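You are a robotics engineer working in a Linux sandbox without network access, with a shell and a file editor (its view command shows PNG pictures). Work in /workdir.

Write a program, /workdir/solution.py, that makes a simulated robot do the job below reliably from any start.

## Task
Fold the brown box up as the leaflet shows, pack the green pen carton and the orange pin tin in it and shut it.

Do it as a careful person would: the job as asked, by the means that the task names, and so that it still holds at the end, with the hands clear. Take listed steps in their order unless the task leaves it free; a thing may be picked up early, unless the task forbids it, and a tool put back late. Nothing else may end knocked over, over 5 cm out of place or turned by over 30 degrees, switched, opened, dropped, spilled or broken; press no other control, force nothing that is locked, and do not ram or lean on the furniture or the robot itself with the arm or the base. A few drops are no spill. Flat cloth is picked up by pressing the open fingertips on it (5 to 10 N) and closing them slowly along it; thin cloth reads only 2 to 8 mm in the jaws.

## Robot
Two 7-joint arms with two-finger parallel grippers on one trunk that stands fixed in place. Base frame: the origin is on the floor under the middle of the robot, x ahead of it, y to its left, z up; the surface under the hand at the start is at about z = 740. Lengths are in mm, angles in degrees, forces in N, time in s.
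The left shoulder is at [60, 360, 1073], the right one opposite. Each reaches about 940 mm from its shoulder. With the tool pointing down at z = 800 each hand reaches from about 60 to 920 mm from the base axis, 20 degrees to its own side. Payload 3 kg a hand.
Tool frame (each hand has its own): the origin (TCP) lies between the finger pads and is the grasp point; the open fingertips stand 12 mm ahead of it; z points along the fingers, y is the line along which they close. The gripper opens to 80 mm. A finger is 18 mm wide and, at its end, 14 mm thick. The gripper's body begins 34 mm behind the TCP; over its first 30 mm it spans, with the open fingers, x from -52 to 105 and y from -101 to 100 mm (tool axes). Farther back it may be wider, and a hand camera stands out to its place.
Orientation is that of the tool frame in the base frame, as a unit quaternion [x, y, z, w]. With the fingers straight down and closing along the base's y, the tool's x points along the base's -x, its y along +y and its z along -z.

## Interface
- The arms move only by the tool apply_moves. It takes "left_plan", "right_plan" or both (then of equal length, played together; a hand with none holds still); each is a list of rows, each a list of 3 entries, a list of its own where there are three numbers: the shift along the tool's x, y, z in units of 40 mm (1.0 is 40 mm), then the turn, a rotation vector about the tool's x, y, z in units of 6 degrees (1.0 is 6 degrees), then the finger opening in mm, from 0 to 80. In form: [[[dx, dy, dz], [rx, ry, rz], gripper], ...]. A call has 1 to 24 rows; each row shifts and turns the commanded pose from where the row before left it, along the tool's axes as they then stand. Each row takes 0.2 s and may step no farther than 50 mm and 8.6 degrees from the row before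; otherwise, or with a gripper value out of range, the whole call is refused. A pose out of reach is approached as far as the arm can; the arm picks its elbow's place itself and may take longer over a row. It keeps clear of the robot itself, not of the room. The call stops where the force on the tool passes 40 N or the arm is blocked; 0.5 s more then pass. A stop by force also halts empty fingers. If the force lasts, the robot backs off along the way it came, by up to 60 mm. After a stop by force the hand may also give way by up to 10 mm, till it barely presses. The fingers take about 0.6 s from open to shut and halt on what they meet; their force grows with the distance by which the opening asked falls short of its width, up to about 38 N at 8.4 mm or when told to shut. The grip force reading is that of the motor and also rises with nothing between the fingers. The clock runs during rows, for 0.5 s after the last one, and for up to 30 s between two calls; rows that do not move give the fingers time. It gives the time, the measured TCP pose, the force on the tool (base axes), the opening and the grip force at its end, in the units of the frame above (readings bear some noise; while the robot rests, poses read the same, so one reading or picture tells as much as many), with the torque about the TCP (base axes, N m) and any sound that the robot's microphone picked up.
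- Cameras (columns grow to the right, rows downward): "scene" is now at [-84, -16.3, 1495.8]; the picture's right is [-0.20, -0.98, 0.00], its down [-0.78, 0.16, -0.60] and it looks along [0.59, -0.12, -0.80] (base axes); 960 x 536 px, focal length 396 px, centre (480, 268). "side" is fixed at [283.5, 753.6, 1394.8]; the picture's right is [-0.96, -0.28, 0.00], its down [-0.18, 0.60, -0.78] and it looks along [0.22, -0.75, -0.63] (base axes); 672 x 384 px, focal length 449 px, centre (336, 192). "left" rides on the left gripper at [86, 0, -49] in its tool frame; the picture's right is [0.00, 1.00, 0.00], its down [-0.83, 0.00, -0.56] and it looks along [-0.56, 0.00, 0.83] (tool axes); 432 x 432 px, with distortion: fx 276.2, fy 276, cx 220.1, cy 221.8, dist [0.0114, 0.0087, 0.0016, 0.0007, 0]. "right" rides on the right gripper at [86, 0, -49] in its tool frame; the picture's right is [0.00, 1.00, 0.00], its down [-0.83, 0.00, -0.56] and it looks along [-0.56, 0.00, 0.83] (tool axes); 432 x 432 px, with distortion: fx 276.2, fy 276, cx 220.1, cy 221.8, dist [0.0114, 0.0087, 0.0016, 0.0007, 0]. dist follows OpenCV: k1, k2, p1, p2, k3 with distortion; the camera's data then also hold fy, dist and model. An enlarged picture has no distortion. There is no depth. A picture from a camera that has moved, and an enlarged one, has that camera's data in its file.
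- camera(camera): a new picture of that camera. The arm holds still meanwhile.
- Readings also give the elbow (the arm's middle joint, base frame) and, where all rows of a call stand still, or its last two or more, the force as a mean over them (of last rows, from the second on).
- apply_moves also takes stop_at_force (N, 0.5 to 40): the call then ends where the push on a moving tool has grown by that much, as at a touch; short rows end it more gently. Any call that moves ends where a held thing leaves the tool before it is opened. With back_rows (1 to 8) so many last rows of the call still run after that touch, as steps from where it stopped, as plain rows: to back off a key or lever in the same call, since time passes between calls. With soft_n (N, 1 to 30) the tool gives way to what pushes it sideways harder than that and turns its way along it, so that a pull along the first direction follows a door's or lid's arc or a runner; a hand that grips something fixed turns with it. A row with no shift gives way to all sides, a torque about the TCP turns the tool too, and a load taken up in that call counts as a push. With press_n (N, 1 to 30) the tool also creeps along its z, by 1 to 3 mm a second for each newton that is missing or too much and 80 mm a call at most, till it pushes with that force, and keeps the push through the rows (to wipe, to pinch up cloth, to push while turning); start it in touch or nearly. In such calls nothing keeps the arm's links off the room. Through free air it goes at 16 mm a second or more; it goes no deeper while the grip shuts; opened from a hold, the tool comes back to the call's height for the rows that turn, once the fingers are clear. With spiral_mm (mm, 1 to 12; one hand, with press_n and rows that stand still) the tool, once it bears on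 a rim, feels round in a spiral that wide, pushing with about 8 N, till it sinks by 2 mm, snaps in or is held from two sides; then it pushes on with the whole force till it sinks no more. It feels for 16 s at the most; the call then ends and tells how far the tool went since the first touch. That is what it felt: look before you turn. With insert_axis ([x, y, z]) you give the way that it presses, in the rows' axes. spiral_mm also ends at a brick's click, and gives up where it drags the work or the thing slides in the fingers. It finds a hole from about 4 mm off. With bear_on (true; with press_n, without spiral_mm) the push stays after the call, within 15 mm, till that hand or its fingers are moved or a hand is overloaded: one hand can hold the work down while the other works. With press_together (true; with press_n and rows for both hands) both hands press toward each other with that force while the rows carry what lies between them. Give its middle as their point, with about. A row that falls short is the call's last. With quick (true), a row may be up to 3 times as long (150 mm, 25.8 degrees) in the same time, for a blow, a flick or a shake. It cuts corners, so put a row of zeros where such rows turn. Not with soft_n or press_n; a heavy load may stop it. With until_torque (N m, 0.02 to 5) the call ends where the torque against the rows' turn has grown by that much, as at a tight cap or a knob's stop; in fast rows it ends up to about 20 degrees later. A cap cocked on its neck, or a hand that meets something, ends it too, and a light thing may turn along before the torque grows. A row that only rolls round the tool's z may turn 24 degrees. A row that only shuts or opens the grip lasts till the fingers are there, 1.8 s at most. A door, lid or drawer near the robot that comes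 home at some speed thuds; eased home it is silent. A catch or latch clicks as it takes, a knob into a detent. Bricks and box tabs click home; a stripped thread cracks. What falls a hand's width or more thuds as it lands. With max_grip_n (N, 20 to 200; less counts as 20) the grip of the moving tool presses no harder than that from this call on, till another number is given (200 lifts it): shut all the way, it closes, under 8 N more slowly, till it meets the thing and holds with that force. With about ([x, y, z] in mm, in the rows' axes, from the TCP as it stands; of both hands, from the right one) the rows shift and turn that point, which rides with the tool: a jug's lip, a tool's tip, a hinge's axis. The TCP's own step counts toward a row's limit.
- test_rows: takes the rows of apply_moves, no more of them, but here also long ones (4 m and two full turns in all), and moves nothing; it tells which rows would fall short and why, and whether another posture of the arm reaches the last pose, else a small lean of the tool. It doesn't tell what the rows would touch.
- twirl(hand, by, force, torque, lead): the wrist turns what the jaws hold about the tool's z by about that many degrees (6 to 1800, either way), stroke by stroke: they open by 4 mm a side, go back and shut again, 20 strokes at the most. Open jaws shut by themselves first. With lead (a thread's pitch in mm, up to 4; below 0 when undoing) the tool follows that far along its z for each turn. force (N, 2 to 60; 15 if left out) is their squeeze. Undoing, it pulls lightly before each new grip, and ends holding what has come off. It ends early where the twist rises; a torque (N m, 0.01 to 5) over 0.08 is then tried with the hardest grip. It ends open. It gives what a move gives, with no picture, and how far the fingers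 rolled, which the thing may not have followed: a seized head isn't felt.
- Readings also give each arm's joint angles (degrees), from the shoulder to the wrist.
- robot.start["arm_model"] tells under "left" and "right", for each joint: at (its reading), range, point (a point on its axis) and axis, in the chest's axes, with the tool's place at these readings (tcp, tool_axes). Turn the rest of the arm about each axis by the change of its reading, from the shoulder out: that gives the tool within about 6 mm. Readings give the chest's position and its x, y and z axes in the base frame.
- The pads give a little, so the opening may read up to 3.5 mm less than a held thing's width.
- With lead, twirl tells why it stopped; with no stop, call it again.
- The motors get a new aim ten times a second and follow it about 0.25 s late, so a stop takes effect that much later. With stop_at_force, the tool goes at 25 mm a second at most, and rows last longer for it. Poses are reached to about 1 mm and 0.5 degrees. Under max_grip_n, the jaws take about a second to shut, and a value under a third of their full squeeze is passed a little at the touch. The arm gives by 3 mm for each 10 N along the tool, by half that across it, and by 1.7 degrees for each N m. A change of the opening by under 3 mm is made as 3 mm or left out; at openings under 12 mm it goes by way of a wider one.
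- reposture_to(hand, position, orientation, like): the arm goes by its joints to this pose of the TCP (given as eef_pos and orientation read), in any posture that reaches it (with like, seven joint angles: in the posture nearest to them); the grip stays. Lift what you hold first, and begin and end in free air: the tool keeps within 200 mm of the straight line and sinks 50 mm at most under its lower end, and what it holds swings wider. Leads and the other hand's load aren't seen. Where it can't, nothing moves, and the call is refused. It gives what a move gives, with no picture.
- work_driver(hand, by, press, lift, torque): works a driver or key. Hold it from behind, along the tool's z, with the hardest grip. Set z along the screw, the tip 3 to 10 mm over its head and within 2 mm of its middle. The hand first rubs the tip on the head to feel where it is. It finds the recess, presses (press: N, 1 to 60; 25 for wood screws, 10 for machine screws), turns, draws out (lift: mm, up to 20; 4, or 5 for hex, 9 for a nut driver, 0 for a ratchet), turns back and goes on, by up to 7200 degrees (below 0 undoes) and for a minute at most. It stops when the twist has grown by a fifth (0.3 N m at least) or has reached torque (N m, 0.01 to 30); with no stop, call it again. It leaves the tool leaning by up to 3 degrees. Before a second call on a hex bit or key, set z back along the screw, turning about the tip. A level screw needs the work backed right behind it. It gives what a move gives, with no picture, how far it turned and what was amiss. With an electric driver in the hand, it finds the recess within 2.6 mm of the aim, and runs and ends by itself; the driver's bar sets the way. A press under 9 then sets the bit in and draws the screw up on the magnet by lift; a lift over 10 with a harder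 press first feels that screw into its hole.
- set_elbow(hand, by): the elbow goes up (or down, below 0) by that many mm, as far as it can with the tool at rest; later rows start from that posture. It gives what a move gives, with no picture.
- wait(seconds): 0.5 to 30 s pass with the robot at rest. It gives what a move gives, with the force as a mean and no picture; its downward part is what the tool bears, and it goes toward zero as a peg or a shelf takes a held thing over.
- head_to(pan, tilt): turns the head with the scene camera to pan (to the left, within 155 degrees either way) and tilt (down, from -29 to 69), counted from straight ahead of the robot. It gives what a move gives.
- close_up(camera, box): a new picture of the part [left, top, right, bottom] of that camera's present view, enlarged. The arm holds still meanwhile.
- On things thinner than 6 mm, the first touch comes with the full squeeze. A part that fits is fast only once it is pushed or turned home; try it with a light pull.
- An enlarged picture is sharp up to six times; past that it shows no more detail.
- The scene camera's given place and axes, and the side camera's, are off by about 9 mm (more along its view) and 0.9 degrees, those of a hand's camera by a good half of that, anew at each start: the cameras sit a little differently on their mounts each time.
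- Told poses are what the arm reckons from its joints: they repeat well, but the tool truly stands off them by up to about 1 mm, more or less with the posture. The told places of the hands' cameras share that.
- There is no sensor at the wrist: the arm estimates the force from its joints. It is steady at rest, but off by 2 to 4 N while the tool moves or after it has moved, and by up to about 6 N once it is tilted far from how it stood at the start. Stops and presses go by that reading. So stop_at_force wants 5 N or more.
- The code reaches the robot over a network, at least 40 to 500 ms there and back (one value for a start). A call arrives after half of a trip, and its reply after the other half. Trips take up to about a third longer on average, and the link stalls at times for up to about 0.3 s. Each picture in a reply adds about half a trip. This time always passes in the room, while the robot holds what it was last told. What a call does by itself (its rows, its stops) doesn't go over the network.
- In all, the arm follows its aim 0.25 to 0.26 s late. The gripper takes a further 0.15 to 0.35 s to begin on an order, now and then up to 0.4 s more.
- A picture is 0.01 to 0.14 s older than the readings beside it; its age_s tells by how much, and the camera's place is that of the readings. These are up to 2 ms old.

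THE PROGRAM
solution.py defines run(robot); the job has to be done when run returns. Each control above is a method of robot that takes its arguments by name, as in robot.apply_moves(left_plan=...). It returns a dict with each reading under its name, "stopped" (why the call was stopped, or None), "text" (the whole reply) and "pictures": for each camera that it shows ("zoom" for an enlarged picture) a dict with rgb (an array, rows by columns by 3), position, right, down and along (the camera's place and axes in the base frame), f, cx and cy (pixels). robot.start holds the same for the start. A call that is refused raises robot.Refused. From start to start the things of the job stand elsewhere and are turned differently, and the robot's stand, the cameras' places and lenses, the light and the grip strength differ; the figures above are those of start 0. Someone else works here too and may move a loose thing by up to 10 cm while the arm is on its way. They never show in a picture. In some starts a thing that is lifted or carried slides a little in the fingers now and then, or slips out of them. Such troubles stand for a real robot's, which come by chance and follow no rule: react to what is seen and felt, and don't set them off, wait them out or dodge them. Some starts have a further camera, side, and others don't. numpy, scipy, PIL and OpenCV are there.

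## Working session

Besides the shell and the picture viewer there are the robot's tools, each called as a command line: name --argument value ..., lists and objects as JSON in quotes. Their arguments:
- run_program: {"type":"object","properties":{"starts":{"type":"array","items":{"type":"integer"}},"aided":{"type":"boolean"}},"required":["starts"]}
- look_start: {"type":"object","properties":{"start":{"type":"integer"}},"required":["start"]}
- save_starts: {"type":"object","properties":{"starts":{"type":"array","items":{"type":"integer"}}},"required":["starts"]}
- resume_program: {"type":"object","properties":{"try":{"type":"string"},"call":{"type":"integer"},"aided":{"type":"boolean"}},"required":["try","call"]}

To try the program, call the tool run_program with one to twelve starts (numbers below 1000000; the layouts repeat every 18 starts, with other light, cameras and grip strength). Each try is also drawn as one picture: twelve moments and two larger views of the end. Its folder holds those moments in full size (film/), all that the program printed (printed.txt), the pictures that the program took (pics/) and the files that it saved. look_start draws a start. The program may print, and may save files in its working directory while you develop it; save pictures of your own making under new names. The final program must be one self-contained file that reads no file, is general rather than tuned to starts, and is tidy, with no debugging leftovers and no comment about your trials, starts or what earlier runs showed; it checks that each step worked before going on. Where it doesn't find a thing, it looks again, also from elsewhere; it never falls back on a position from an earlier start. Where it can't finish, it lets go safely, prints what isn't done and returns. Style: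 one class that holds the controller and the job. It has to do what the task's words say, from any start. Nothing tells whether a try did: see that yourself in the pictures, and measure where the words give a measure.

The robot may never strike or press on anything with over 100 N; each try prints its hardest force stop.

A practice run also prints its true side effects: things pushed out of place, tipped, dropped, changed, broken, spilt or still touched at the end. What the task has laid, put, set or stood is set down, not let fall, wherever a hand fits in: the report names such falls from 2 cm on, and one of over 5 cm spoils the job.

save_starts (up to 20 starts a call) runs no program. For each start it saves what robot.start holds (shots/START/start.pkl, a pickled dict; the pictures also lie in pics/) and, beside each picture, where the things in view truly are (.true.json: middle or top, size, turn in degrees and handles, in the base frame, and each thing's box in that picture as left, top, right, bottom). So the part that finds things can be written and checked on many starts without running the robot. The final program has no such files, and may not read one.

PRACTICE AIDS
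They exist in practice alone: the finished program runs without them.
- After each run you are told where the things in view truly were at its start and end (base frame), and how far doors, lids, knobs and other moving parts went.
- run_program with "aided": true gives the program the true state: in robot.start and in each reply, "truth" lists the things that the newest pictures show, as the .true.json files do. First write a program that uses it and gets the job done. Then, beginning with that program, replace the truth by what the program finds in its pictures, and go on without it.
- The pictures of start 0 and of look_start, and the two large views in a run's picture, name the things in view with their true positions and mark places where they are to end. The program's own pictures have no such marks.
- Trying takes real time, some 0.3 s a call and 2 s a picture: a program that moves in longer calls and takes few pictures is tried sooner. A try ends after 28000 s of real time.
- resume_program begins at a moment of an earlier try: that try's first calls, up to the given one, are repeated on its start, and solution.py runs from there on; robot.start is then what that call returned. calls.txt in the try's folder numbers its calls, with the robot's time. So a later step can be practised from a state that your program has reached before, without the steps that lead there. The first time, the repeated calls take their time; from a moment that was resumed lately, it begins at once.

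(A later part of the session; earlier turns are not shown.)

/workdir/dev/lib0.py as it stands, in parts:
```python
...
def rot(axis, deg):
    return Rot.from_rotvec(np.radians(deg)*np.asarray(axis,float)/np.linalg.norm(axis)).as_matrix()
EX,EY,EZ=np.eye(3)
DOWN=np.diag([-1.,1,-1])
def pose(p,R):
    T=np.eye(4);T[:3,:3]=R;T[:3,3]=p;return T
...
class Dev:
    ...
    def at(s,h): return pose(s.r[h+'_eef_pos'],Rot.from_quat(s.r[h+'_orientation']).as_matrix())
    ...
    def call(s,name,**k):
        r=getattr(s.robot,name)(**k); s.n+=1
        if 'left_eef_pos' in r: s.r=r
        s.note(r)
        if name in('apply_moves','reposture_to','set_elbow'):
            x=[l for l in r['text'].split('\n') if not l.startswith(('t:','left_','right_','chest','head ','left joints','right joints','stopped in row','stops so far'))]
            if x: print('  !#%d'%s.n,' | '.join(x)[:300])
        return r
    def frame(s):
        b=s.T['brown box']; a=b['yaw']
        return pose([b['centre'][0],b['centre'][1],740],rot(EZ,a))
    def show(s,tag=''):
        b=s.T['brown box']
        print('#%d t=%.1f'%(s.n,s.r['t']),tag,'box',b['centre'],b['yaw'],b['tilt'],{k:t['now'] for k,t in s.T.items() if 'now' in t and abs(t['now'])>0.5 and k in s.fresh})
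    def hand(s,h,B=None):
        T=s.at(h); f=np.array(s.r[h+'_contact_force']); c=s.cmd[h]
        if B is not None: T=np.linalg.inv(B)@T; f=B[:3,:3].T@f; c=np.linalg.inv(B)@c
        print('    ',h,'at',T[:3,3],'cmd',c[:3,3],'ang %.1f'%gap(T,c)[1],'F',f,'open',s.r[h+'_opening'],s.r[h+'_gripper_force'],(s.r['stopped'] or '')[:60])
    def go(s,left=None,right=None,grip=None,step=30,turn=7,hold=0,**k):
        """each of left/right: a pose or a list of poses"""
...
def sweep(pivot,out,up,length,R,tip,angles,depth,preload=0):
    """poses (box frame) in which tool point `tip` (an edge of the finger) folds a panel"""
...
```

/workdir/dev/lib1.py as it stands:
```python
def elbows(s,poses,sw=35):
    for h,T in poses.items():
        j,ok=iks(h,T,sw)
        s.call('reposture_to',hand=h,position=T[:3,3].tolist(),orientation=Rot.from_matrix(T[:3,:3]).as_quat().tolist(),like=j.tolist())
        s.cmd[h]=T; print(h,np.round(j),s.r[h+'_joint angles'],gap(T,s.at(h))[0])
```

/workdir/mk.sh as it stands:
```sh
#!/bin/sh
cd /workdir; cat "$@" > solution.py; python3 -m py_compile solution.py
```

View /workdir/m0.png

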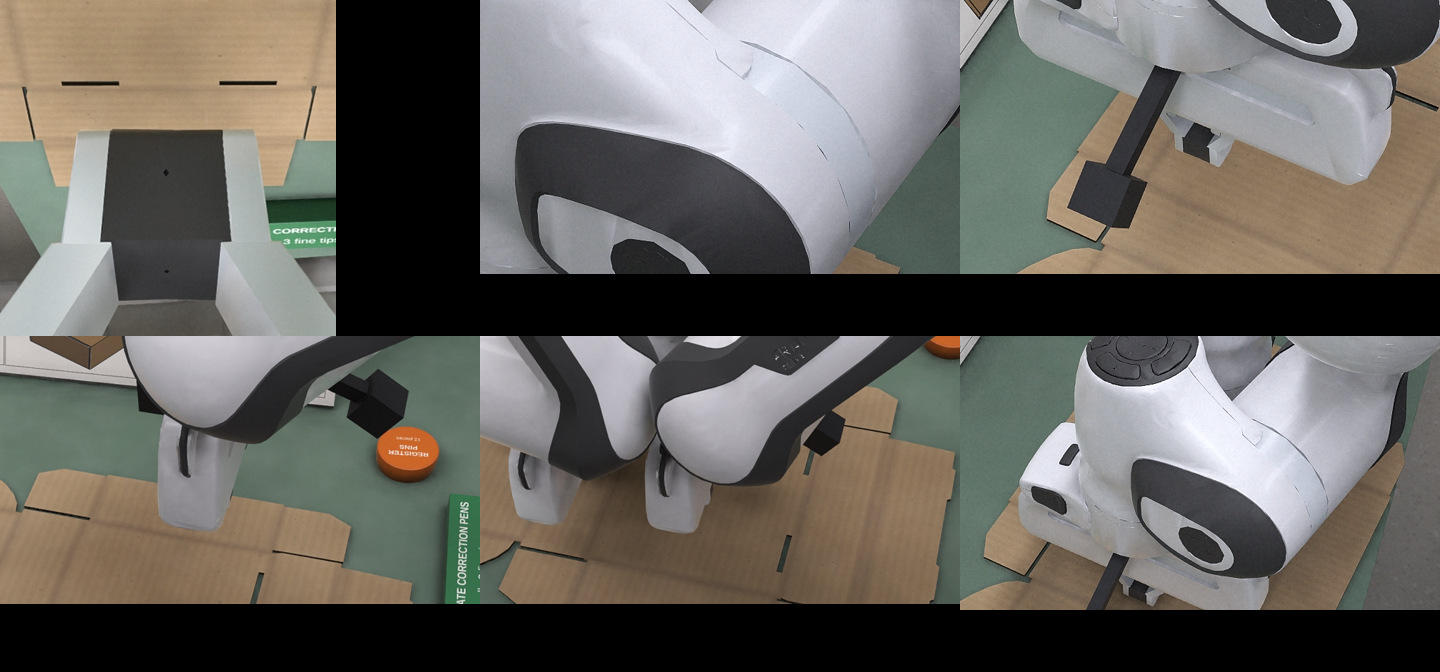

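View /workdir/m1.png

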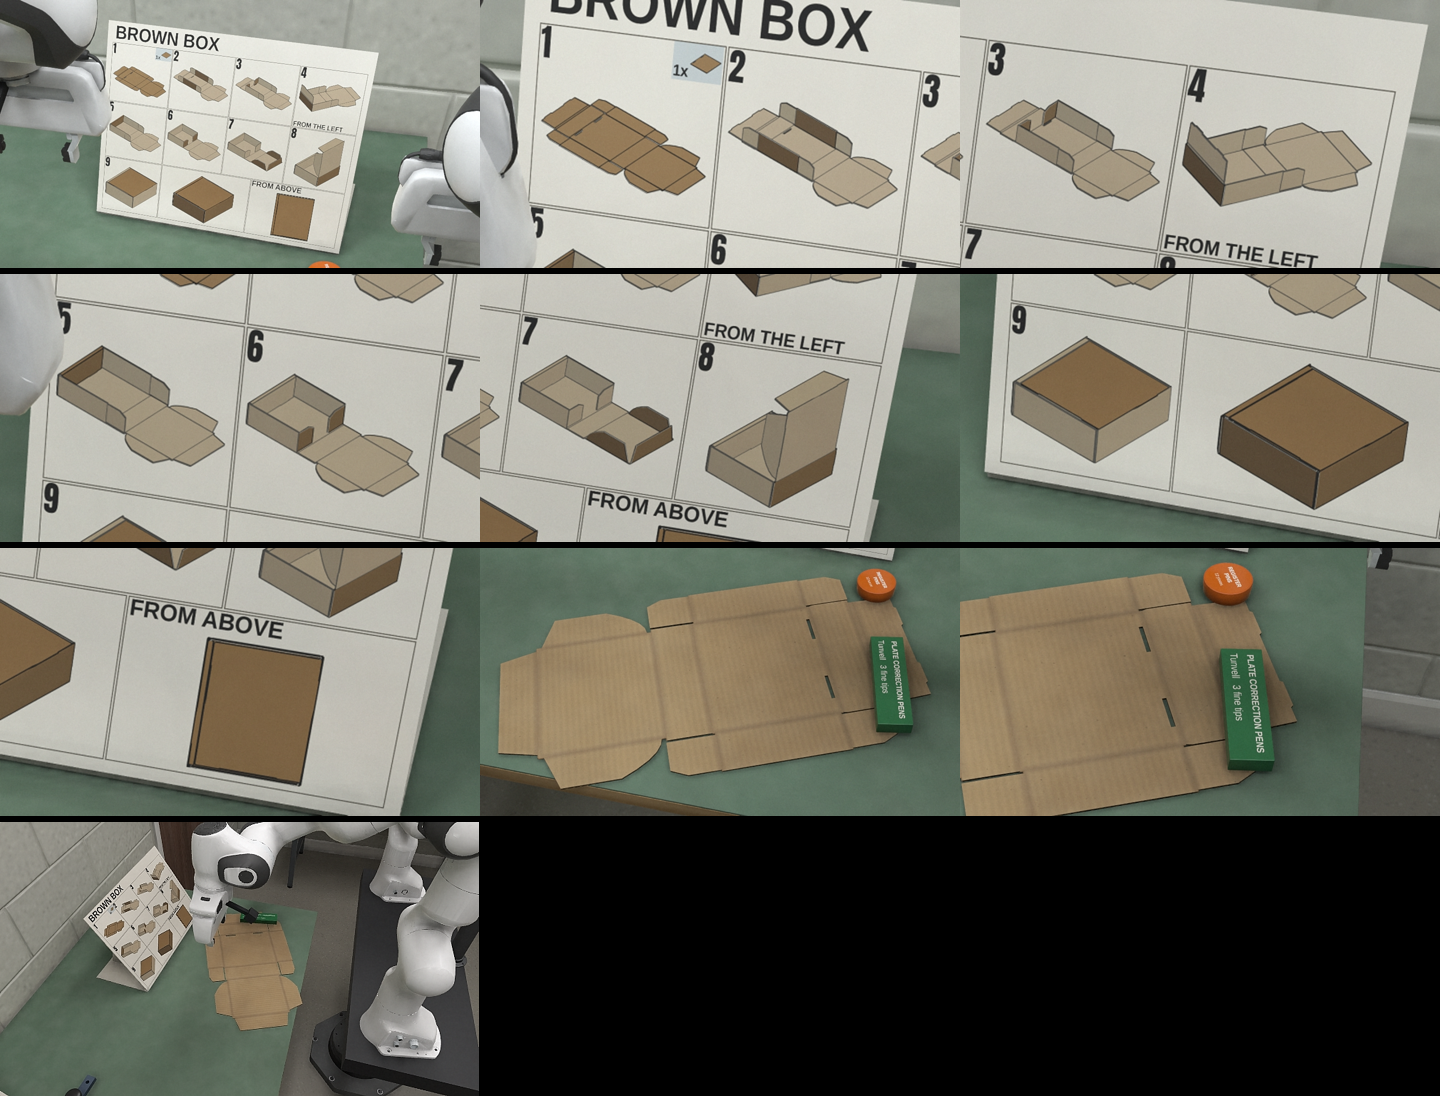

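```bash
cd /workdir; cat > dev/e5.py <<'EOF'
def run(robot):
    s=Dev(robot); B=s.frame(); s.show()
    L=lambda p,R: B@pose(p,R)
    RL=rot(EX,-15)@rot(EZ,-90)@DOWN; R=rot(EY,1)@rot(EZ,90)@DOWN
    Y=-50
    tip=np.array([0,-14.5,12.3]); ang=lambda:s.T['left side']['now']
    elbows(s,dict(left=L([0,110,200],RL),right=L([-170,Y-70,200],R)))
    s.go(left=L([0,35,100],RL),right=L([-170,Y,100],R),grip={'left':60,'right':0})
    s.go(left=L([0,31,24],RL),right=L(np.array([-153,Y,10])-R@tip,R))
    s.go(right=L(np.array([-152,Y,-3])-R@tip,R),step=3,stop_at_force=5); s.hand('right',B)
    z0=(s.at('right')@np.append(tip,1))[2]-740; print('z0',z0)
    s.go(right=L(np.array([-151,Y,z0+0.8])-R@tip,R),left=L([0,30,7],RL),step=3); s.hand('left',B)
    P=lambda a,d,pl=0,R=R,tip=tip:[B@T for T in sweep([-91.5,Y,1.5],-EX,EZ,55.2,R,tip,a,d,pl)]
    pl=5
    s.go(right=P([0],-z0-0.8,pl),step=3); s.hand('right',B); s.hand('left',B); s.show()
    s.go(right=[pose(B[:3,0]*pl,np.eye(3))@T for T in P([4,8,12,16,20,25,30,35,40],-z0-0.8)],step=6); s.hand('right',B); s.hand('left',B); s.show(40)
    s.go(right=L(np.array([-155,Y,35])-R@tip,R),step=8); s.show('free')
    if ang()<5: return
    B=s.frame()
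    s.go(right=L(np.array([-155,Y,2])-R@tip,R),step=8)
    a0=int(ang())
    s.go(right=P(list(range(a0,91,8))+[90],lambda a:min(12,55*np.sin(np.radians(a))-2)),step=8); s.show(90)
    s.call('wait',seconds=30)
    s.go(right=P(list(range(90,30,-8)),12),step=8); s.show('free after 30 s')
    for k in range(2):
        s.go(right=P(list(range(34,91,8))+[90],12),step=8); a=ang()
        s.go(right=P(list(range(90,30,-8)),12),step=8); print('again',a,ang())
    for top in (120,150,165,175,182):
        a0=int(ang())-8
        s.go(right=P(list(range(a0,top,8))+[top],15),step=8); a=ang(); f=B[:3,:3].T@s.r['right_contact_force']
        s.go(right=P(list(range(top,top//2-15,-8)),15),step=8); print(top,a,f,end=''); s.show()
    s.call('wait',seconds=30); s.show()
EOF
./mk.sh dev/lib0.py dev/kin.py dev/lib1.py dev/e5.py
```

```text
(no output)
```

run_program --starts '[0]' --aided true

```text
start 0: the program ran to its end; ended at 19 s after 9 calls; force stops 0; side effects: sbox is still touched; picture: runs/018_start0/film.png
truly, at the start (base frame, mm): brown box middle [574.0, 65.0, 741.0], turned -14.0 degrees; green pen carton middle [402.0, -190.0, 749.0], turned 144.0 degrees; brown box inside top [575.0, 67.0, 743.0], turned -14.0 degrees; orange pin tin middle [562.0, -185.0, 749.0], turned 175.0 degrees; brown box left back ear middle [485.0, 198.0, 741.0], turned to 0.0 degrees (shut 90.0, open 0.0); brown box back wall middle [601.0, 171.0, 741.0], turned to -0.0 degrees (shut 90.0, open 0.0); brown box left side middle [459.0, 94.0, 741.0], turned to 0.0 degrees (shut 90.0, open 0.0); brown box left lid wing middle [522.0, 302.0, 741.0], turned to 0.0 degrees (shut 90.0, open 0.0); brown box lid middle [626.0, 272.0, 741.0], turned to 0.0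 degrees (shut 90.0, open 0.0); brown box right back ear middle [716.0, 140.0, 741.0], turned to 0.0 degrees (shut 90.0, open 0.0); brown box inner wall middle [533.0, -100.0, 741.0], turned to -0.0 degrees (shut 90.0, open 0.0); brown box left front ear middle [433.0, -10.0, 741.0], turned to -0.0 degrees (shut 90.0, open 0.0); brown box front wall middle [548.0, -41.0, 741.0], turned to -0.0 degrees (shut 90.0, open 0.0); brown box right side middle [690.0, 36.0, 741.0], turned to 0.0 degrees (shut 90.0, open 0.0); brown box wall top middle [540.0, -71.0, 741.0], turned to -0.0 degrees (shut 90.0, open 0.0); brown box right lid wing middle [732.0, 249.0, 741.0], turned to 0.0 degrees (shut 90.0, open 0.0)
truly, at the end (base frame, mm): brown box middle [575.0, 64.0, 741.0], turned -14.0 degrees; green pen carton middle [402.0, -190.0, 749.0], turned 144.0 degrees; brown box inside top [576.0, 66.0, 743.0], turned -14.0 degrees; orange pin tin middle [562.0, -185.0, 749.0], turned 175.0 degrees; brown box back wall middle [602.0, 170.0, 741.0], turned to 0.1 degrees (shut 90.0, open 0.0); brown box left side middle [460.0, 93.0, 742.0], turned to 0.3 degrees (shut 90.0, open 0.0); brown box left front ear middle [434.0, -11.0, 742.0], turned to -0.0 degrees (shut 90.0, open 0.0); brown box right side middle [691.0, 36.0, 742.0], turned to 0.0 degrees (shut 90.0, open 0.0); brown box front wall middle [549.0, -42.0, 742.0], turned to -0.0 degrees (shut 90.0, open 0.0); brown box left back ear middle [486.0, 198.0, 742.0], turned to 0.1 degrees (shut 90.0, open 0.0); brown box right back ear middle [717.0, 140.0, 742.0], turned to 0.1 degrees (shut 90.0, open 0.0); brown box wall top middle [541.0, -72.0, 742.0], turned to -0.0 degrees (shut 90.0, open 0.0); brown box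 right front ear middle [665.0, -69.0, 742.0], turned to -0.0 degrees (shut 90.0, open 0.0); brown box lid middle [627.0, 271.0, 742.0], turned to -0.1 degrees (shut 90.0, open 0.0); brown box inner wall middle [534.0, -101.0, 742.0], turned to -0.0 degrees (shut 90.0, open 0.0); brown box left lid wing middle [523.0, 301.0, 742.0], turned to 0.0 degrees (shut 90.0, open 0.0)
truly, parts that move: brown box left back ear turns from 90 (shut) to 0 (open) degrees: 0 at the start, 0 to 0.1 on the way, 0.1 at the end; brown box back wall turns from 90 (shut) to 0 (open) degrees: -0 at the start, -0 to 0.1 on the way, 0.1 at the end; brown box left side turns from 90 (shut) to 0 (open) degrees: 0 at the start, 0 to 0.3 on the way, 0.3 at the end; brown box left lid wing turns from 90 (shut) to 0 (open) degrees: 0 at the start, 0 to 0 on the way, 0 at the end; brown box lid turns from 90 (shut) to 0 (open) degrees: 0 at the start, -0.1 to 0 on the way, -0.1 at the end; brown box right back ear turns from 90 (shut) to 0 (open) degrees: 0 at the start, 0 to 0.1 on the way, 0.1 at the end; brown box inner wall turns from 90 (shut) to 0 (open) degrees: -0 at the start, -0 to -0 on the way, -0 at the end; brown box left front ear turns from 90 (shut) to 0 (open) degrees: -0 at the start, -0 to -0 on the way, -0 at the end
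#0 t=0.0  box [574.0, 65.0, 741.0] -14.0 0 {}
left [-51.  37.  71. 121. -27.  48. -70.] [-50.6, 36.5, 70.1, 121.1, -26.0, 47.5, -70.7] 0.23867147530463803
right [-43.  34.  91. 138. -44.  52.   3.] [-42.8, 34.4, 90.5, 137.8, -43.8, 52.6, 2.2] 0.4959779046458446
     right at [-166.1  -50.    13.1] cmd [-166.1  -50.    13.1] ang 0.0 F [-0.8 -1.   1.3] open 0.0 29.6 stopped in row 5 (right hand): the force on the tool changed
z0 0.6152280686299036
     left at [ 0.6 30.5 16. ] cmd [-0. 30.  7.] ang 0.3 F [-7.6  3.5 24.4] open 60.0 0.1 
     right at [-158.   -49.8   13.4] cmd [-156.  -50.   14.] ang 0.3 F [-1.9 -0.7  0.1] open 0.0 29.4 
     left at [ 0.9 30.4 16. ] cmd [-0. 30.  7.] ang 0.3 F [-6.4  2.7 23.6] open 60.0 0.3 
#7 t=15.0  box [575.0, 65.0, 741.0] -14.0 0 {}
     right at [-145.3  -50.4   49.1] cmd [-144.   -50.    49.8] ang 0.3 F [-0.2 -0.7 -0.3] open 0.0 29.2 
     left at [ 1.1 30.4 16. ] cmd [-0. 30.  7.] ang 0.1 F [-4.   1.2 23.2] open 60.0 0.4 
#8 t=17.6 40 box [575.0, 64.0, 741.0] -14.0 0 {}
#9 t=19.1 free box [575.0, 64.0, 741.0] -14.0 0 {}
```

```bash
cd /workdir; python - <<'EOF'
s=open('dev/e5.py').read()
s=s.replace("pl=5\n","pl=10\n").replace("[4,8,12,16,20,25,30,35,40]","[1,2,3,5,8,12,16,20,25,30,35,40]").replace("z0+0.8","z0+0.5").replace("-z0-0.8","-z0-0.5")
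open('dev/e5.py','w').write(s)
EOF
./mk.sh dev/lib0.py dev/kin.py dev/lib1.py dev/e5.py
```

```text
(no output)
```

run_program --starts '[0]' --aided true

```text
start 0: the program ran to its end; ended at 139 s after 30 calls; force stops 1, the hardest at 42 N; side effects: sbox left side is still touched; picture: runs/019_start0/film.png
truly, at the start (base frame, mm): brown box middle [574.0, 65.0, 741.0], turned -14.0 degrees; green pen carton middle [402.0, -190.0, 749.0], turned 144.0 degrees; brown box inside top [575.0, 67.0, 743.0], turned -14.0 degrees; orange pin tin middle [562.0, -185.0, 749.0], turned 175.0 degrees; brown box left back ear middle [485.0, 198.0, 741.0], turned to 0.0 degrees (shut 90.0, open 0.0); brown box back wall middle [601.0, 171.0, 741.0], turned to -0.0 degrees (shut 90.0, open 0.0); brown box left side middle [459.0, 94.0, 741.0], turned to 0.0 degrees (shut 90.0, open 0.0); brown box left lid wing middle [522.0, 302.0, 741.0], turned to 0.0 degrees (shut 90.0, open 0.0); brown box lid middle [626.0, 272.0, 741.0], turned to 0.0 degrees (shut 90.0, open 0.0); brown box right back ear middle [716.0, 140.0, 741.0], turned to 0.0 degrees (shut 90.0, open 0.0); brown box inner wall middle [533.0, -100.0, 741.0], turned to -0.0 degrees (shut 90.0, open 0.0); brown box left front ear middle [433.0, -10.0, 741.0], turned to -0.0 degrees (shut 90.0, open 0.0); brown box front wall middle [548.0, -41.0, 741.0], turned to -0.0 degrees (shut 90.0, open 0.0); brown box right side middle [690.0, 36.0, 741.0], turned to 0.0 degrees (shut 90.0, open 0.0); brown box wall top middle [540.0, -71.0, 741.0], turned to -0.0 degrees (shut 90.0, open 0.0); brown box right lid wing middle [732.0, 249.0, 741.0], turned to 0.0 degrees (shut 90.0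, open 0.0)
truly, at the end (base frame, mm): brown box middle [649.0, 100.0, 741.0], turned 13.0 degrees; green pen carton middle [402.0, -190.0, 749.0], turned 144.0 degrees; brown box inside top [649.0, 102.0, 743.0], turned 13.0 degrees; orange pin tin middle [562.0, -185.0, 749.0], turned 175.0 degrees; brown box left side middle [535.0, 74.0, 753.0], turned to 25.4 degrees (shut 90.0, open 0.0); brown box left back ear middle [511.0, 179.0, 753.0], turned to 0.1 degrees (shut 90.0, open 0.0); brown box back wall middle [625.0, 207.0, 741.0], turned to 0.0 degrees (shut 90.0, open 0.0); brown box left front ear middle [560.0, -31.0, 753.0], turned to 0.0 degrees (shut 90.0, open 0.0); brown box front wall middle [673.0, -6.0, 742.0], turned to 0.0 degrees (shut 90.0, open 0.0); brown box wall top middle [680.0, -36.0, 742.0], turned to -0.0 degrees (shut 90.0, open 0.0); brown box right side middle [765.0, 127.0, 742.0], turned to 0.4 degrees (shut 90.0, open 0.0); brown box inner wall middle [687.0, -66.0, 742.0], turned to -0.0 degrees (shut 90.0, open 0.0); brown box right back ear middle [741.0, 232.0, 742.0], turned to 0.2 degrees (shut 90.0, open 0.0); brown box right front ear middle [789.0, 22.0, 742.0], turned to 0.5 degrees (shut 90.0, open 0.0); brown box lid middle [601.0, 308.0, 742.0], turned to -0.0 degrees (shut 90.0, open 0.0); brown box left lid wing middle [495.0, 287.0, 742.0], turned to 0.1 degrees (shut 90.0, open 0.0)
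truly, parts that move: brown box left back ear turns from 90 (shut) to 0 (open) degrees: 0 at the start, 0 to 0.1 on the way, 0.1 at the end; brown box back wall turns from 90 (shut) to 0 (open) degrees: -0 at the start, -0 to 0.3 on the way, 0 at the end; brown box left side turns from 90 (shut) to 0 (open) degrees: 0 at the start, 0 to 79.6 on the way, 25.4 at the end; brown box left lid wing turns from 90 (shut) to 0 (open) degrees: 0 at the start, 0 to 0.1 on the way, 0.1 at the end; brown box lid turns from 90 (shut) to 0 (open) degrees: 0 at the start, -0.3 to 0 on the way, -0 at the end; brown box right back ear turns from 90 (shut) to 0 (open) degrees: 0 at the start, 0 to 0.3 on the way, 0.2 at the end; brown box inner wall turns from 90 (shut) to 0 (open) degrees: -0 at the start, -0 to -0 on the way, -0 at the end; brown box left front ear turns from 90 (shut) to 0 (open) degrees: -0 at the start, -0 to -0 on the way, 0 at the end
#0 t=0.0  box [574.0, 65.0, 741.0] -14.0 0 {}
left [-51.  37.  71. 121. -27.  48. -70.] [-50.6, 36.5, 70.1, 121.1, -26.0, 47.5, -70.7] 0.23867147530463803
right [-43.  34.  91. 138. -44.  52.   3.] [-42.8, 34.4, 90.5, 137.8, -43.8, 52.6, 2.2] 0.4959779046458446
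     right at [-166.1  -50.    13.1] cmd [-166.1  -50.    13.1] ang 0.0 F [-0.8 -1.   1.3] open 0.0 29.6 stopped in row 5 (right hand): the force on the tool changed
z0 0.6152280686299036
     left at [ 0.5 30.5 16. ] cmd [-0. 30.  7.] ang 0.3 F [-7.4  3.3 24.1] open 60.0 0.1 
     right at [-155.2  -50.3   13.7] cmd [-151.   -50.    13.7] ang 0.6 F [-9.  -3.2  4. ] open 0.0 29.4 
     left at [ 2.7 30.5 16.4] cmd [-0. 30.  7.] ang 0.4 F [-0.9  1.1 21.6] open 60.0 0.1 
#7 t=15.0  box [577.0, 64.0, 741.0] -14.0 0 {}
     right at [-139.9  -50.6   49.2] cmd [-139.   -50.    49.5] ang 0.5 F [-0.3  0.5  0.8] open 0.0 29.2 
     left at [ 3.5 30.8 16.3] cmd [-0. 30.  7.] ang 0.5 F [ 0.6  1.1 21.8] open 60.0 0.1 
#8 t=18.1 40 box [578.0, 64.0, 741.0] -13.0 0 {'left side': 12.0}
#9 t=19.6 free box [578.0, 64.0, 741.0] -13.0 0 {'left side': 12.0}
#11 t=24.4 90 box [579.0, 64.0, 741.0] -13.0 0 {'left side': 79.4}
#13 t=57.5 free after 30 s box [579.0, 64.0, 741.0] -13.0 0 {'left side': 45.6}
again 79.4 45.6
again 79.4 45.6
120 76.5 [-13.4  -3.3   7.1]#19 t=73.0  box [596.0, 75.0, 741.0] -4.0 0 {'left side': 45.7}
150 64.0 [-0.5 -0.2  0.2]#21 t=80.5  box [632.0, 85.0, 741.0] 4.0 0 {'left side': 45.7, 'right side': 0.6, 'right front ear': 0.6}
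165 28.1 [-5.1 -4.8  4.9]#23 t=88.3  box [646.0, 93.0, 741.0] 9.0 0 {'left side': 31.9}
175 17.1 [-3.4 -3.9  3.1]#26 t=97.9  box [649.0, 99.0, 741.0] 12.0 0 {'left side': 25.9}
182 19.9 [-3.8 -5.7  4. ]#29 t=108.6  box [649.0, 100.0, 741.0] 13.0 0 {'left side': 25.4}
#30 t=139.3  box [649.0, 100.0, 741.0] 13.0 0 {'left side': 25.4}
```

```bash
cd /workdir; cat > dev/e8.py <<'EOF'
def run(robot):
    s=Dev(robot); B=s.frame(); s.show()
    L=lambda p,R: B@pose(p,R)
    RL=rot(EX,-15)@rot(EZ,-90)@DOWN; R=rot(EZ,90)@DOWN
    Y=-50
    tip=np.array([0,-14.5,12.3]); ang=lambda:s.T['left side']['now']
    elbows(s,dict(left=L([45,110,200],RL),right=L([-170,Y-70,200],R)))
    s.go(left=L([45,35,100],RL),right=L([-170,Y,100],R),grip={'left':50,'right':0})
    s.go(left=L([45,31,24],RL),right=L(np.array([-153,Y,10])-R@tip,R))
    s.go(right=L(np.array([-152,Y,-3])-R@tip,R),step=3,stop_at_force=5)
    z0=(s.at('right')@np.append(tip,1))[2]-740; print('z0',z0)
    s.go(right=L(np.array([-151,Y,z0+0.4])-R@tip,R),left=L([45,30,6],RL),step=3); s.hand('left',B)
    P=lambda a,d,pl=0,R=R,tip=tip:[B@T for T in sweep([-91.5,Y,1.5],-EX,EZ,55.2,R,tip,a,d,pl)]
    s.go(right=P([0],-z0-0.4,10),step=3); s.hand('right',B); s.hand('left',B); s.show()
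    s.go(right=P([1.5,3,5,8,12,16,20,24],-z0-0.4,10),step=6); s.hand('right',B); s.show(24)
    s.go(right=[L(np.array([-155,Y,22])-R@tip,R),L(np.array([-155,Y,2])-R@tip,R)],step=8); s.show('free')
    if ang()<3: return
    B=s.frame()
    a0=int(ang())
    s.go(right=P(list(range(a0,91,8))+[90],lambda a:min(12,a0+a*.1),lambda a:2*(a<60)),step=8); s.show(90)
    s.go(right=P(list(range(90,30,-8)),12),step=8); s.show('free')
    for top in (120,150,165,175,182):
        a0=int(ang())-8
        s.go(right=P(list(range(a0,top,8))+[top],15),step=8); a=ang(); f=B[:3,:3].T@s.r['right_contact_force']
        s.go(right=P(list(range(top,top//2-15,-8)),15),step=8); print(top,a,f,end=''); s.show()
    a0=int(ang())-8
    for w in (3,6,20):
        s.go(right=P(list(range(a0,top,8))+[top],15),step=8); s.call('wait',seconds=w); a=ang()
        s.go(right=P(list(range(top,top//2-15,-8)),15),step=8); print(w,a,end=''); s.show()
    s.call('wait',seconds=30); s.show()
EOF
./mk.sh dev/lib0.py dev/kin.py dev/lib1.py dev/e8.py
```

```text
(no output)
```

run_program --starts '[0]' --aided true

```text
start 0: the program ran to its end; ended at 20 s after 9 calls; force stops 0; side effects: sbox is still touched; picture: runs/020_start0/film.png
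truly, at the start (base frame, mm): brown box middle [574.0, 65.0, 741.0], turned -14.0 degrees; green pen carton middle [402.0, -190.0, 749.0], turned 144.0 degrees; brown box inside top [575.0, 67.0, 743.0], turned -14.0 degrees; orange pin tin middle [562.0, -185.0, 749.0], turned 175.0 degrees; brown box left back ear middle [485.0, 198.0, 741.0], turned to 0.0 degrees (shut 90.0, open 0.0); brown box back wall middle [601.0, 171.0, 741.0], turned to -0.0 degrees (shut 90.0, open 0.0); brown box left side middle [459.0, 94.0, 741.0], turned to 0.0 degrees (shut 90.0, open 0.0); brown box left lid wing middle [522.0, 302.0, 741.0], turned to 0.0 degrees (shut 90.0, open 0.0); brown box lid middle [626.0, 272.0, 741.0], turned to 0.0 degrees (shut 90.0, open 0.0); brown box right back ear middle [716.0, 140.0, 741.0], turned to 0.0 degrees (shut 90.0, open 0.0); brown box inner wall middle [533.0, -100.0, 741.0], turned to -0.0 degrees (shut 90.0, open 0.0); brown box left front ear middle [433.0, -10.0, 741.0], turned to -0.0 degrees (shut 90.0, open 0.0); brown box front wall middle [548.0, -41.0, 741.0], turned to -0.0 degrees (shut 90.0, open 0.0); brown box right side middle [690.0, 36.0, 741.0], turned to 0.0 degrees (shut 90.0, open 0.0); brown box wall top middle [540.0, -71.0, 741.0], turned to -0.0 degrees (shut 90.0, open 0.0); brown box right lid wing middle [732.0, 249.0, 741.0], turned to 0.0 degrees (shut 90.0, open 0.0)
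truly, at the end (base frame, mm): brown box middle [577.0, 64.0, 741.0], turned -14.0 degrees; green pen carton middle [402.0, -190.0, 749.0], turned 144.0 degrees; brown box inside top [578.0, 66.0, 743.0], turned -14.0 degrees; orange pin tin middle [562.0, -185.0, 749.0], turned 175.0 degrees; brown box left side middle [462.0, 92.0, 743.0], turned to 2.8 degrees (shut 90.0, open 0.0); brown box right side middle [693.0, 36.0, 742.0], turned to 0.1 degrees (shut 90.0, open 0.0); brown box left front ear middle [436.0, -12.0, 743.0], turned to -0.0 degrees (shut 90.0, open 0.0); brown box back wall middle [603.0, 170.0, 741.0], turned to 0.1 degrees (shut 90.0, open 0.0); brown box right back ear middle [718.0, 141.0, 742.0], turned to 0.1 degrees (shut 90.0, open 0.0); brown box front wall middle [552.0, -42.0, 742.0], turned to -0.0 degrees (shut 90.0, open 0.0); brown box right front ear middle [668.0, -68.0, 742.0], turned to -0.0 degrees (shut 90.0, open 0.0); brown box left back ear middle [487.0, 197.0, 743.0], turned to 0.1 degrees (shut 90.0, open 0.0); brown box wall top middle [544.0, -72.0, 742.0], turned to -0.0 degrees (shut 90.0, open 0.0); brown box lid middle [628.0, 271.0, 742.0], turned to -0.1 degrees (shut 90.0, open 0.0); brown box right lid wing middle [734.0, 249.0, 742.0], turned to 0.0 degrees (shut 90.0, open 0.0); brown box inner wall middle [537.0, -102.0, 742.0], turned to -0.0 degrees (shut 90.0, open 0.0)
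truly, parts that move: brown box left back ear turns from 90 (shut) to 0 (open) degrees: 0 at the start, 0 to 0.1 on the way, 0.1 at the end; brown box back wall turns from 90 (shut) to 0 (open) degrees: -0 at the start, -0 to 0.1 on the way, 0.1 at the end; brown box left side turns from 90 (shut) to 0 (open) degrees: 0 at the start, 0 to 18.5 on the way, 2.8 at the end; brown box left lid wing turns from 90 (shut) to 0 (open) degrees: 0 at the start, 0 to 0 on the way, 0 at the end; brown box lid turns from 90 (shut) to 0 (open) degrees: 0 at the start, -0.1 to 0 on the way, -0.1 at the end; brown box right back ear turns from 90 (shut) to 0 (open) degrees: 0 at the start, 0 to 0.1 on the way, 0.1 at the end; brown box inner wall turns from 90 (shut) to 0 (open) degrees: -0 at the start, -0 to -0 on the way, -0 at the end; brown box left front ear turns from 90 (shut) to 0 (open) degrees: -0 at the start, -0 to -0 on the way, -0 at the end
#0 t=0.0  box [574.0, 65.0, 741.0] -14.0 0 {}
left [-41.  40.  63. 111. -26.  51. -72.] [-40.2, 38.9, 61.9, 110.7, -24.3, 51.0, -73.0] 0.7563058825533576
right [-43.  34.  91. 138. -45.  53.   4.] [-43.1, 33.1, 90.9, 138.3, -44.2, 51.8, 2.7] 0.20688637746386687
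z0 0.3950844340412232
     left at [45.2 30.2 16.1] cmd [45. 30.  6.] ang 0.3 F [-8.4  1.9 25.2] open 50.0 0.6 
     right at [-155.9  -49.7   13.6] cmd [-151.2  -50.    13.1] ang 0.3 F [-9.4 -3.2  2. ] open 0.0 29.4 
     left at [47.5 30.2 16.3] cmd [45. 30.  6.] ang 0.2 F [-0.7  1.2 22.4] open 50.0 0.2 
#7 t=15.3  box [577.0, 64.0, 741.0] -14.0 0 {}
     right at [-152.3  -49.9   31.1] cmd [-147.9  -50.    31.6] ang 0.3 F [-7.2 -1.8 -2.1] open 0.0 29.6 
#8 t=17.6 24 box [577.0, 64.0, 741.0] -14.0 0 {'left side': 18.5}
#9 t=19.5 free box [577.0, 64.0, 741.0] -14.0 0 {'left side': 2.8}
```

```bash
cd /workdir; python - <<'EOF'
s=open('dev/e8.py').read()
s=s.replace("[1.5,3,5,8,12,16,20,24]","[1.5,3,5,8,12,16,20,25,30,35,40]").replace("[-155,Y,22]","[-155,Y,30]").replace("ang()<3","ang()<2")
open('dev/e8.py','w').write(s)
EOF
./mk.sh dev/lib0.py dev/kin.py dev/lib1.py dev/e8.py
```

```text
(no output)
```

run_program --starts '[0]' --aided true

```text
start 0: the program ran to its end; ended at 142 s after 31 calls; force stops 0; side effects: sbox is still touched; picture: runs/021_start0/film.png
truly, at the start (base frame, mm): brown box middle [574.0, 65.0, 741.0], turned -14.0 degrees; green pen carton middle [402.0, -190.0, 749.0], turned 144.0 degrees; brown box inside top [575.0, 67.0, 743.0], turned -14.0 degrees; orange pin tin middle [562.0, -185.0, 749.0], turned 175.0 degrees; brown box left back ear middle [485.0, 198.0, 741.0], turned to 0.0 degrees (shut 90.0, open 0.0); brown box back wall middle [601.0, 171.0, 741.0], turned to -0.0 degrees (shut 90.0, open 0.0); brown box left side middle [459.0, 94.0, 741.0], turned to 0.0 degrees (shut 90.0, open 0.0); brown box left lid wing middle [522.0, 302.0, 741.0], turned to 0.0 degrees (shut 90.0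, open 0.0); brown box lid middle [626.0, 272.0, 741.0], turned to 0.0 degrees (shut 90.0, open 0.0); brown box right back ear middle [716.0, 140.0, 741.0], turned to 0.0 degrees (shut 90.0, open 0.0); brown box inner wall middle [533.0, -100.0, 741.0], turned to -0.0 degrees (shut 90.0, open 0.0); brown box left front ear middle [433.0, -10.0, 741.0], turned to -0.0 degrees (shut 90.0, open 0.0); brown box front wall middle [548.0, -41.0, 741.0], turned to -0.0 degrees (shut 90.0, open 0.0); brown box right side middle [690.0, 36.0, 741.0], turned to 0.0 degrees (shut 90.0, open 0.0); brown box wall top middle [540.0, -71.0, 741.0], turned to -0.0 degrees (shut 90.0, open 0.0); brown box right lid wing middle [732.0, 249.0, 741.0], turned to 0.0 degrees (shut 90.0, open 0.0)
truly, at the end (base frame, mm): brown box middle [578.0, 64.0, 741.0], turned -14.0 degrees; green pen carton middle [402.0, -190.0, 749.0], turned 144.0 degrees; brown box inside top [579.0, 66.0, 743.0], turned -14.0 degrees; orange pin tin middle [562.0, -185.0, 749.0], turned 175.0 degrees; brown box left front ear middle [449.0, -7.0, 771.0], turned to -45.2 degrees (shut 90.0, open 0.0); brown box left side middle [493.0, 85.0, 769.0], turned to 96.7 degrees (shut 90.0, open 0.0); brown box right side middle [694.0, 36.0, 742.0], turned to 0.1 degrees (shut 90.0, open 0.0); brown box back wall middle [604.0, 170.0, 741.0], turned to 0.1 degrees (shut 90.0, open 0.0); brown box right back ear middle [719.0, 141.0, 742.0], turned to 0.1 degrees (shut 90.0, open 0.0); brown box front wall middle [553.0, -42.0, 742.0], turned to 0.0 degrees (shut 90.0, open 0.0); brown box left back ear middle [496.0, 186.0, 771.0], turned to -45.2 degrees (shut 90.0, open 0.0); brown box right front ear middle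 [669.0, -69.0, 742.0], turned to -0.0 degrees (shut 90.0, open 0.0); brown box wall top middle [546.0, -72.0, 742.0], turned to -0.0 degrees (shut 90.0, open 0.0); brown box inner wall middle [538.0, -102.0, 742.0], turned to -0.0 degrees (shut 90.0, open 0.0); brown box lid middle [628.0, 271.0, 742.0], turned to -0.1 degrees (shut 90.0, open 0.0); brown box right lid wing middle [734.0, 249.0, 742.0], turned to -0.0 degrees (shut 90.0, open 0.0)
truly, parts that move: brown box left back ear turns from 90 (shut) to 0 (open) degrees: 0 at the start, -78.9 to 0 on the way, -45.2 at the end; brown box back wall turns from 90 (shut) to 0 (open) degrees: -0 at the start, -0 to 0.1 on the way, 0.1 at the end; brown box left side turns from 90 (shut) to 0 (open) degrees: 0 at the start, 0 to 161.6 on the way, 96.7 at the end; brown box left lid wing turns from 90 (shut) to 0 (open) degrees: 0 at the start, 0 to 0 on the way, 0 at the end; brown box lid turns from 90 (shut) to 0 (open) degrees: 0 at the start, -0.1 to 0 on the way, -0.1 at the end; brown box right back ear turns from 90 (shut) to 0 (open) degrees: 0 at the start, 0 to 0.1 on the way, 0.1 at the end; brown box inner wall turns from 90 (shut) to 0 (open) degrees: -0 at the start, -0 to -0 on the way, -0 at the end; brown box left front ear turns from 90 (shut) to 0 (open) degrees: -0 at the start, -78.9 to -0 on the way, -45.2 at the end
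#0 t=0.0  box [574.0, 65.0, 741.0] -14.0 0 {}
left [-41.  40.  63. 111. -26.  51. -72.] [-39.9, 38.6, 61.7, 110.8, -24.3, 50.8, -73.0] 0.19241895109636986
right [-43.  34.  91. 138. -45.  53.   4.] [-43.2, 32.9, 91.0, 138.3, -44.1, 51.7, 3.1] 0.36274947628761117
z0 0.2821677507320146
     left at [45.2 30.7 16.1] cmd [45. 30.  6.] ang 0.5 F [-5.9  1.2 22.5] open 49.8 0.0 
     right at [-154.8  -50.3   13.8] cmd [-151.2  -50.    13. ] ang 0.5 F [-10.5  -3.9   2.1] open 0.0 29.3 
     left at [47.7 31.1 16.4] cmd [45. 30.  6.] ang 0.4 F [ 0.2  1.9 20.2] open 49.8 0.1 
#7 t=15.4  box [578.0, 64.0, 741.0] -14.0 0 {}
     right at [-144.9  -51.1   42.8] cmd [-141.6  -50.    42.4] ang 0.5 F [-10.8  -5.5   1.9] open 0.0 29.1 
#8 t=18.3 24 box [579.0, 64.0, 741.0] -14.0 0 {'left side': 32.3}
#9 t=20.6 free box [579.0, 64.0, 741.0] -14.0 0 {'left side': 10.4}
#10 t=24.1 90 box [579.0, 64.0, 741.0] -14.0 0 {'left side': 88.0}
#11 t=26.4 free box [578.0, 64.0, 741.0] -14.0 0 {'left side': 43.6}
120 116.9 [-3.4 -1.1  3.8]#13 t=32.2  box [578.0, 64.0, 741.0] -14.0 0 {'left side': 58.9}
150 140.9 [-6.1 -4.   9.8]#15 t=38.8  box [578.0, 64.0, 741.0] -14.0 0 {'left back ear': -1.4, 'left side': 72.7, 'left front ear': -1.5}
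165 147.5 [-9.7 -6.5 21.6]#17 t=45.5  box [578.0, 64.0, 741.0] -14.0 0 {'left back ear': -19.0, 'left side': 80.3, 'left front ear': -19.0}
175 160.0 [-6.2 -6.9 18.3]#19 t=52.3  box [578.0, 64.0, 741.0] -14.0 0 {'left back ear': -36.0, 'left side': 86.9, 'left front ear': -36.0}
182 161.4 [-6.6 -9.7 26.2]#21 t=59.3  box [578.0, 64.0, 741.0] -14.0 0 {'left back ear': -39.5, 'left side': 91.0, 'left front ear': -39.6}
3 161.6#24 t=70.0  box [578.0, 64.0, 741.0] -14.0 0 {'left back ear': -44.1, 'left side': 95.7, 'left front ear': -44.2}
6 161.6#27 t=83.6  box [579.0, 64.0, 741.0] -14.0 0 {'left back ear': -45.1, 'left side': 96.6, 'left front ear': -45.1}
20 161.6#30 t=111.3  box [579.0, 64.0, 741.0] -14.0 0 {'left back ear': -45.2, 'left side': 96.7, 'left front ear': -45.2}
#31 t=142.0  box [578.0, 64.0, 741.0] -14.0 0 {'left back ear': -45.2, 'left side': 96.7, 'left front ear': -45.2}
```

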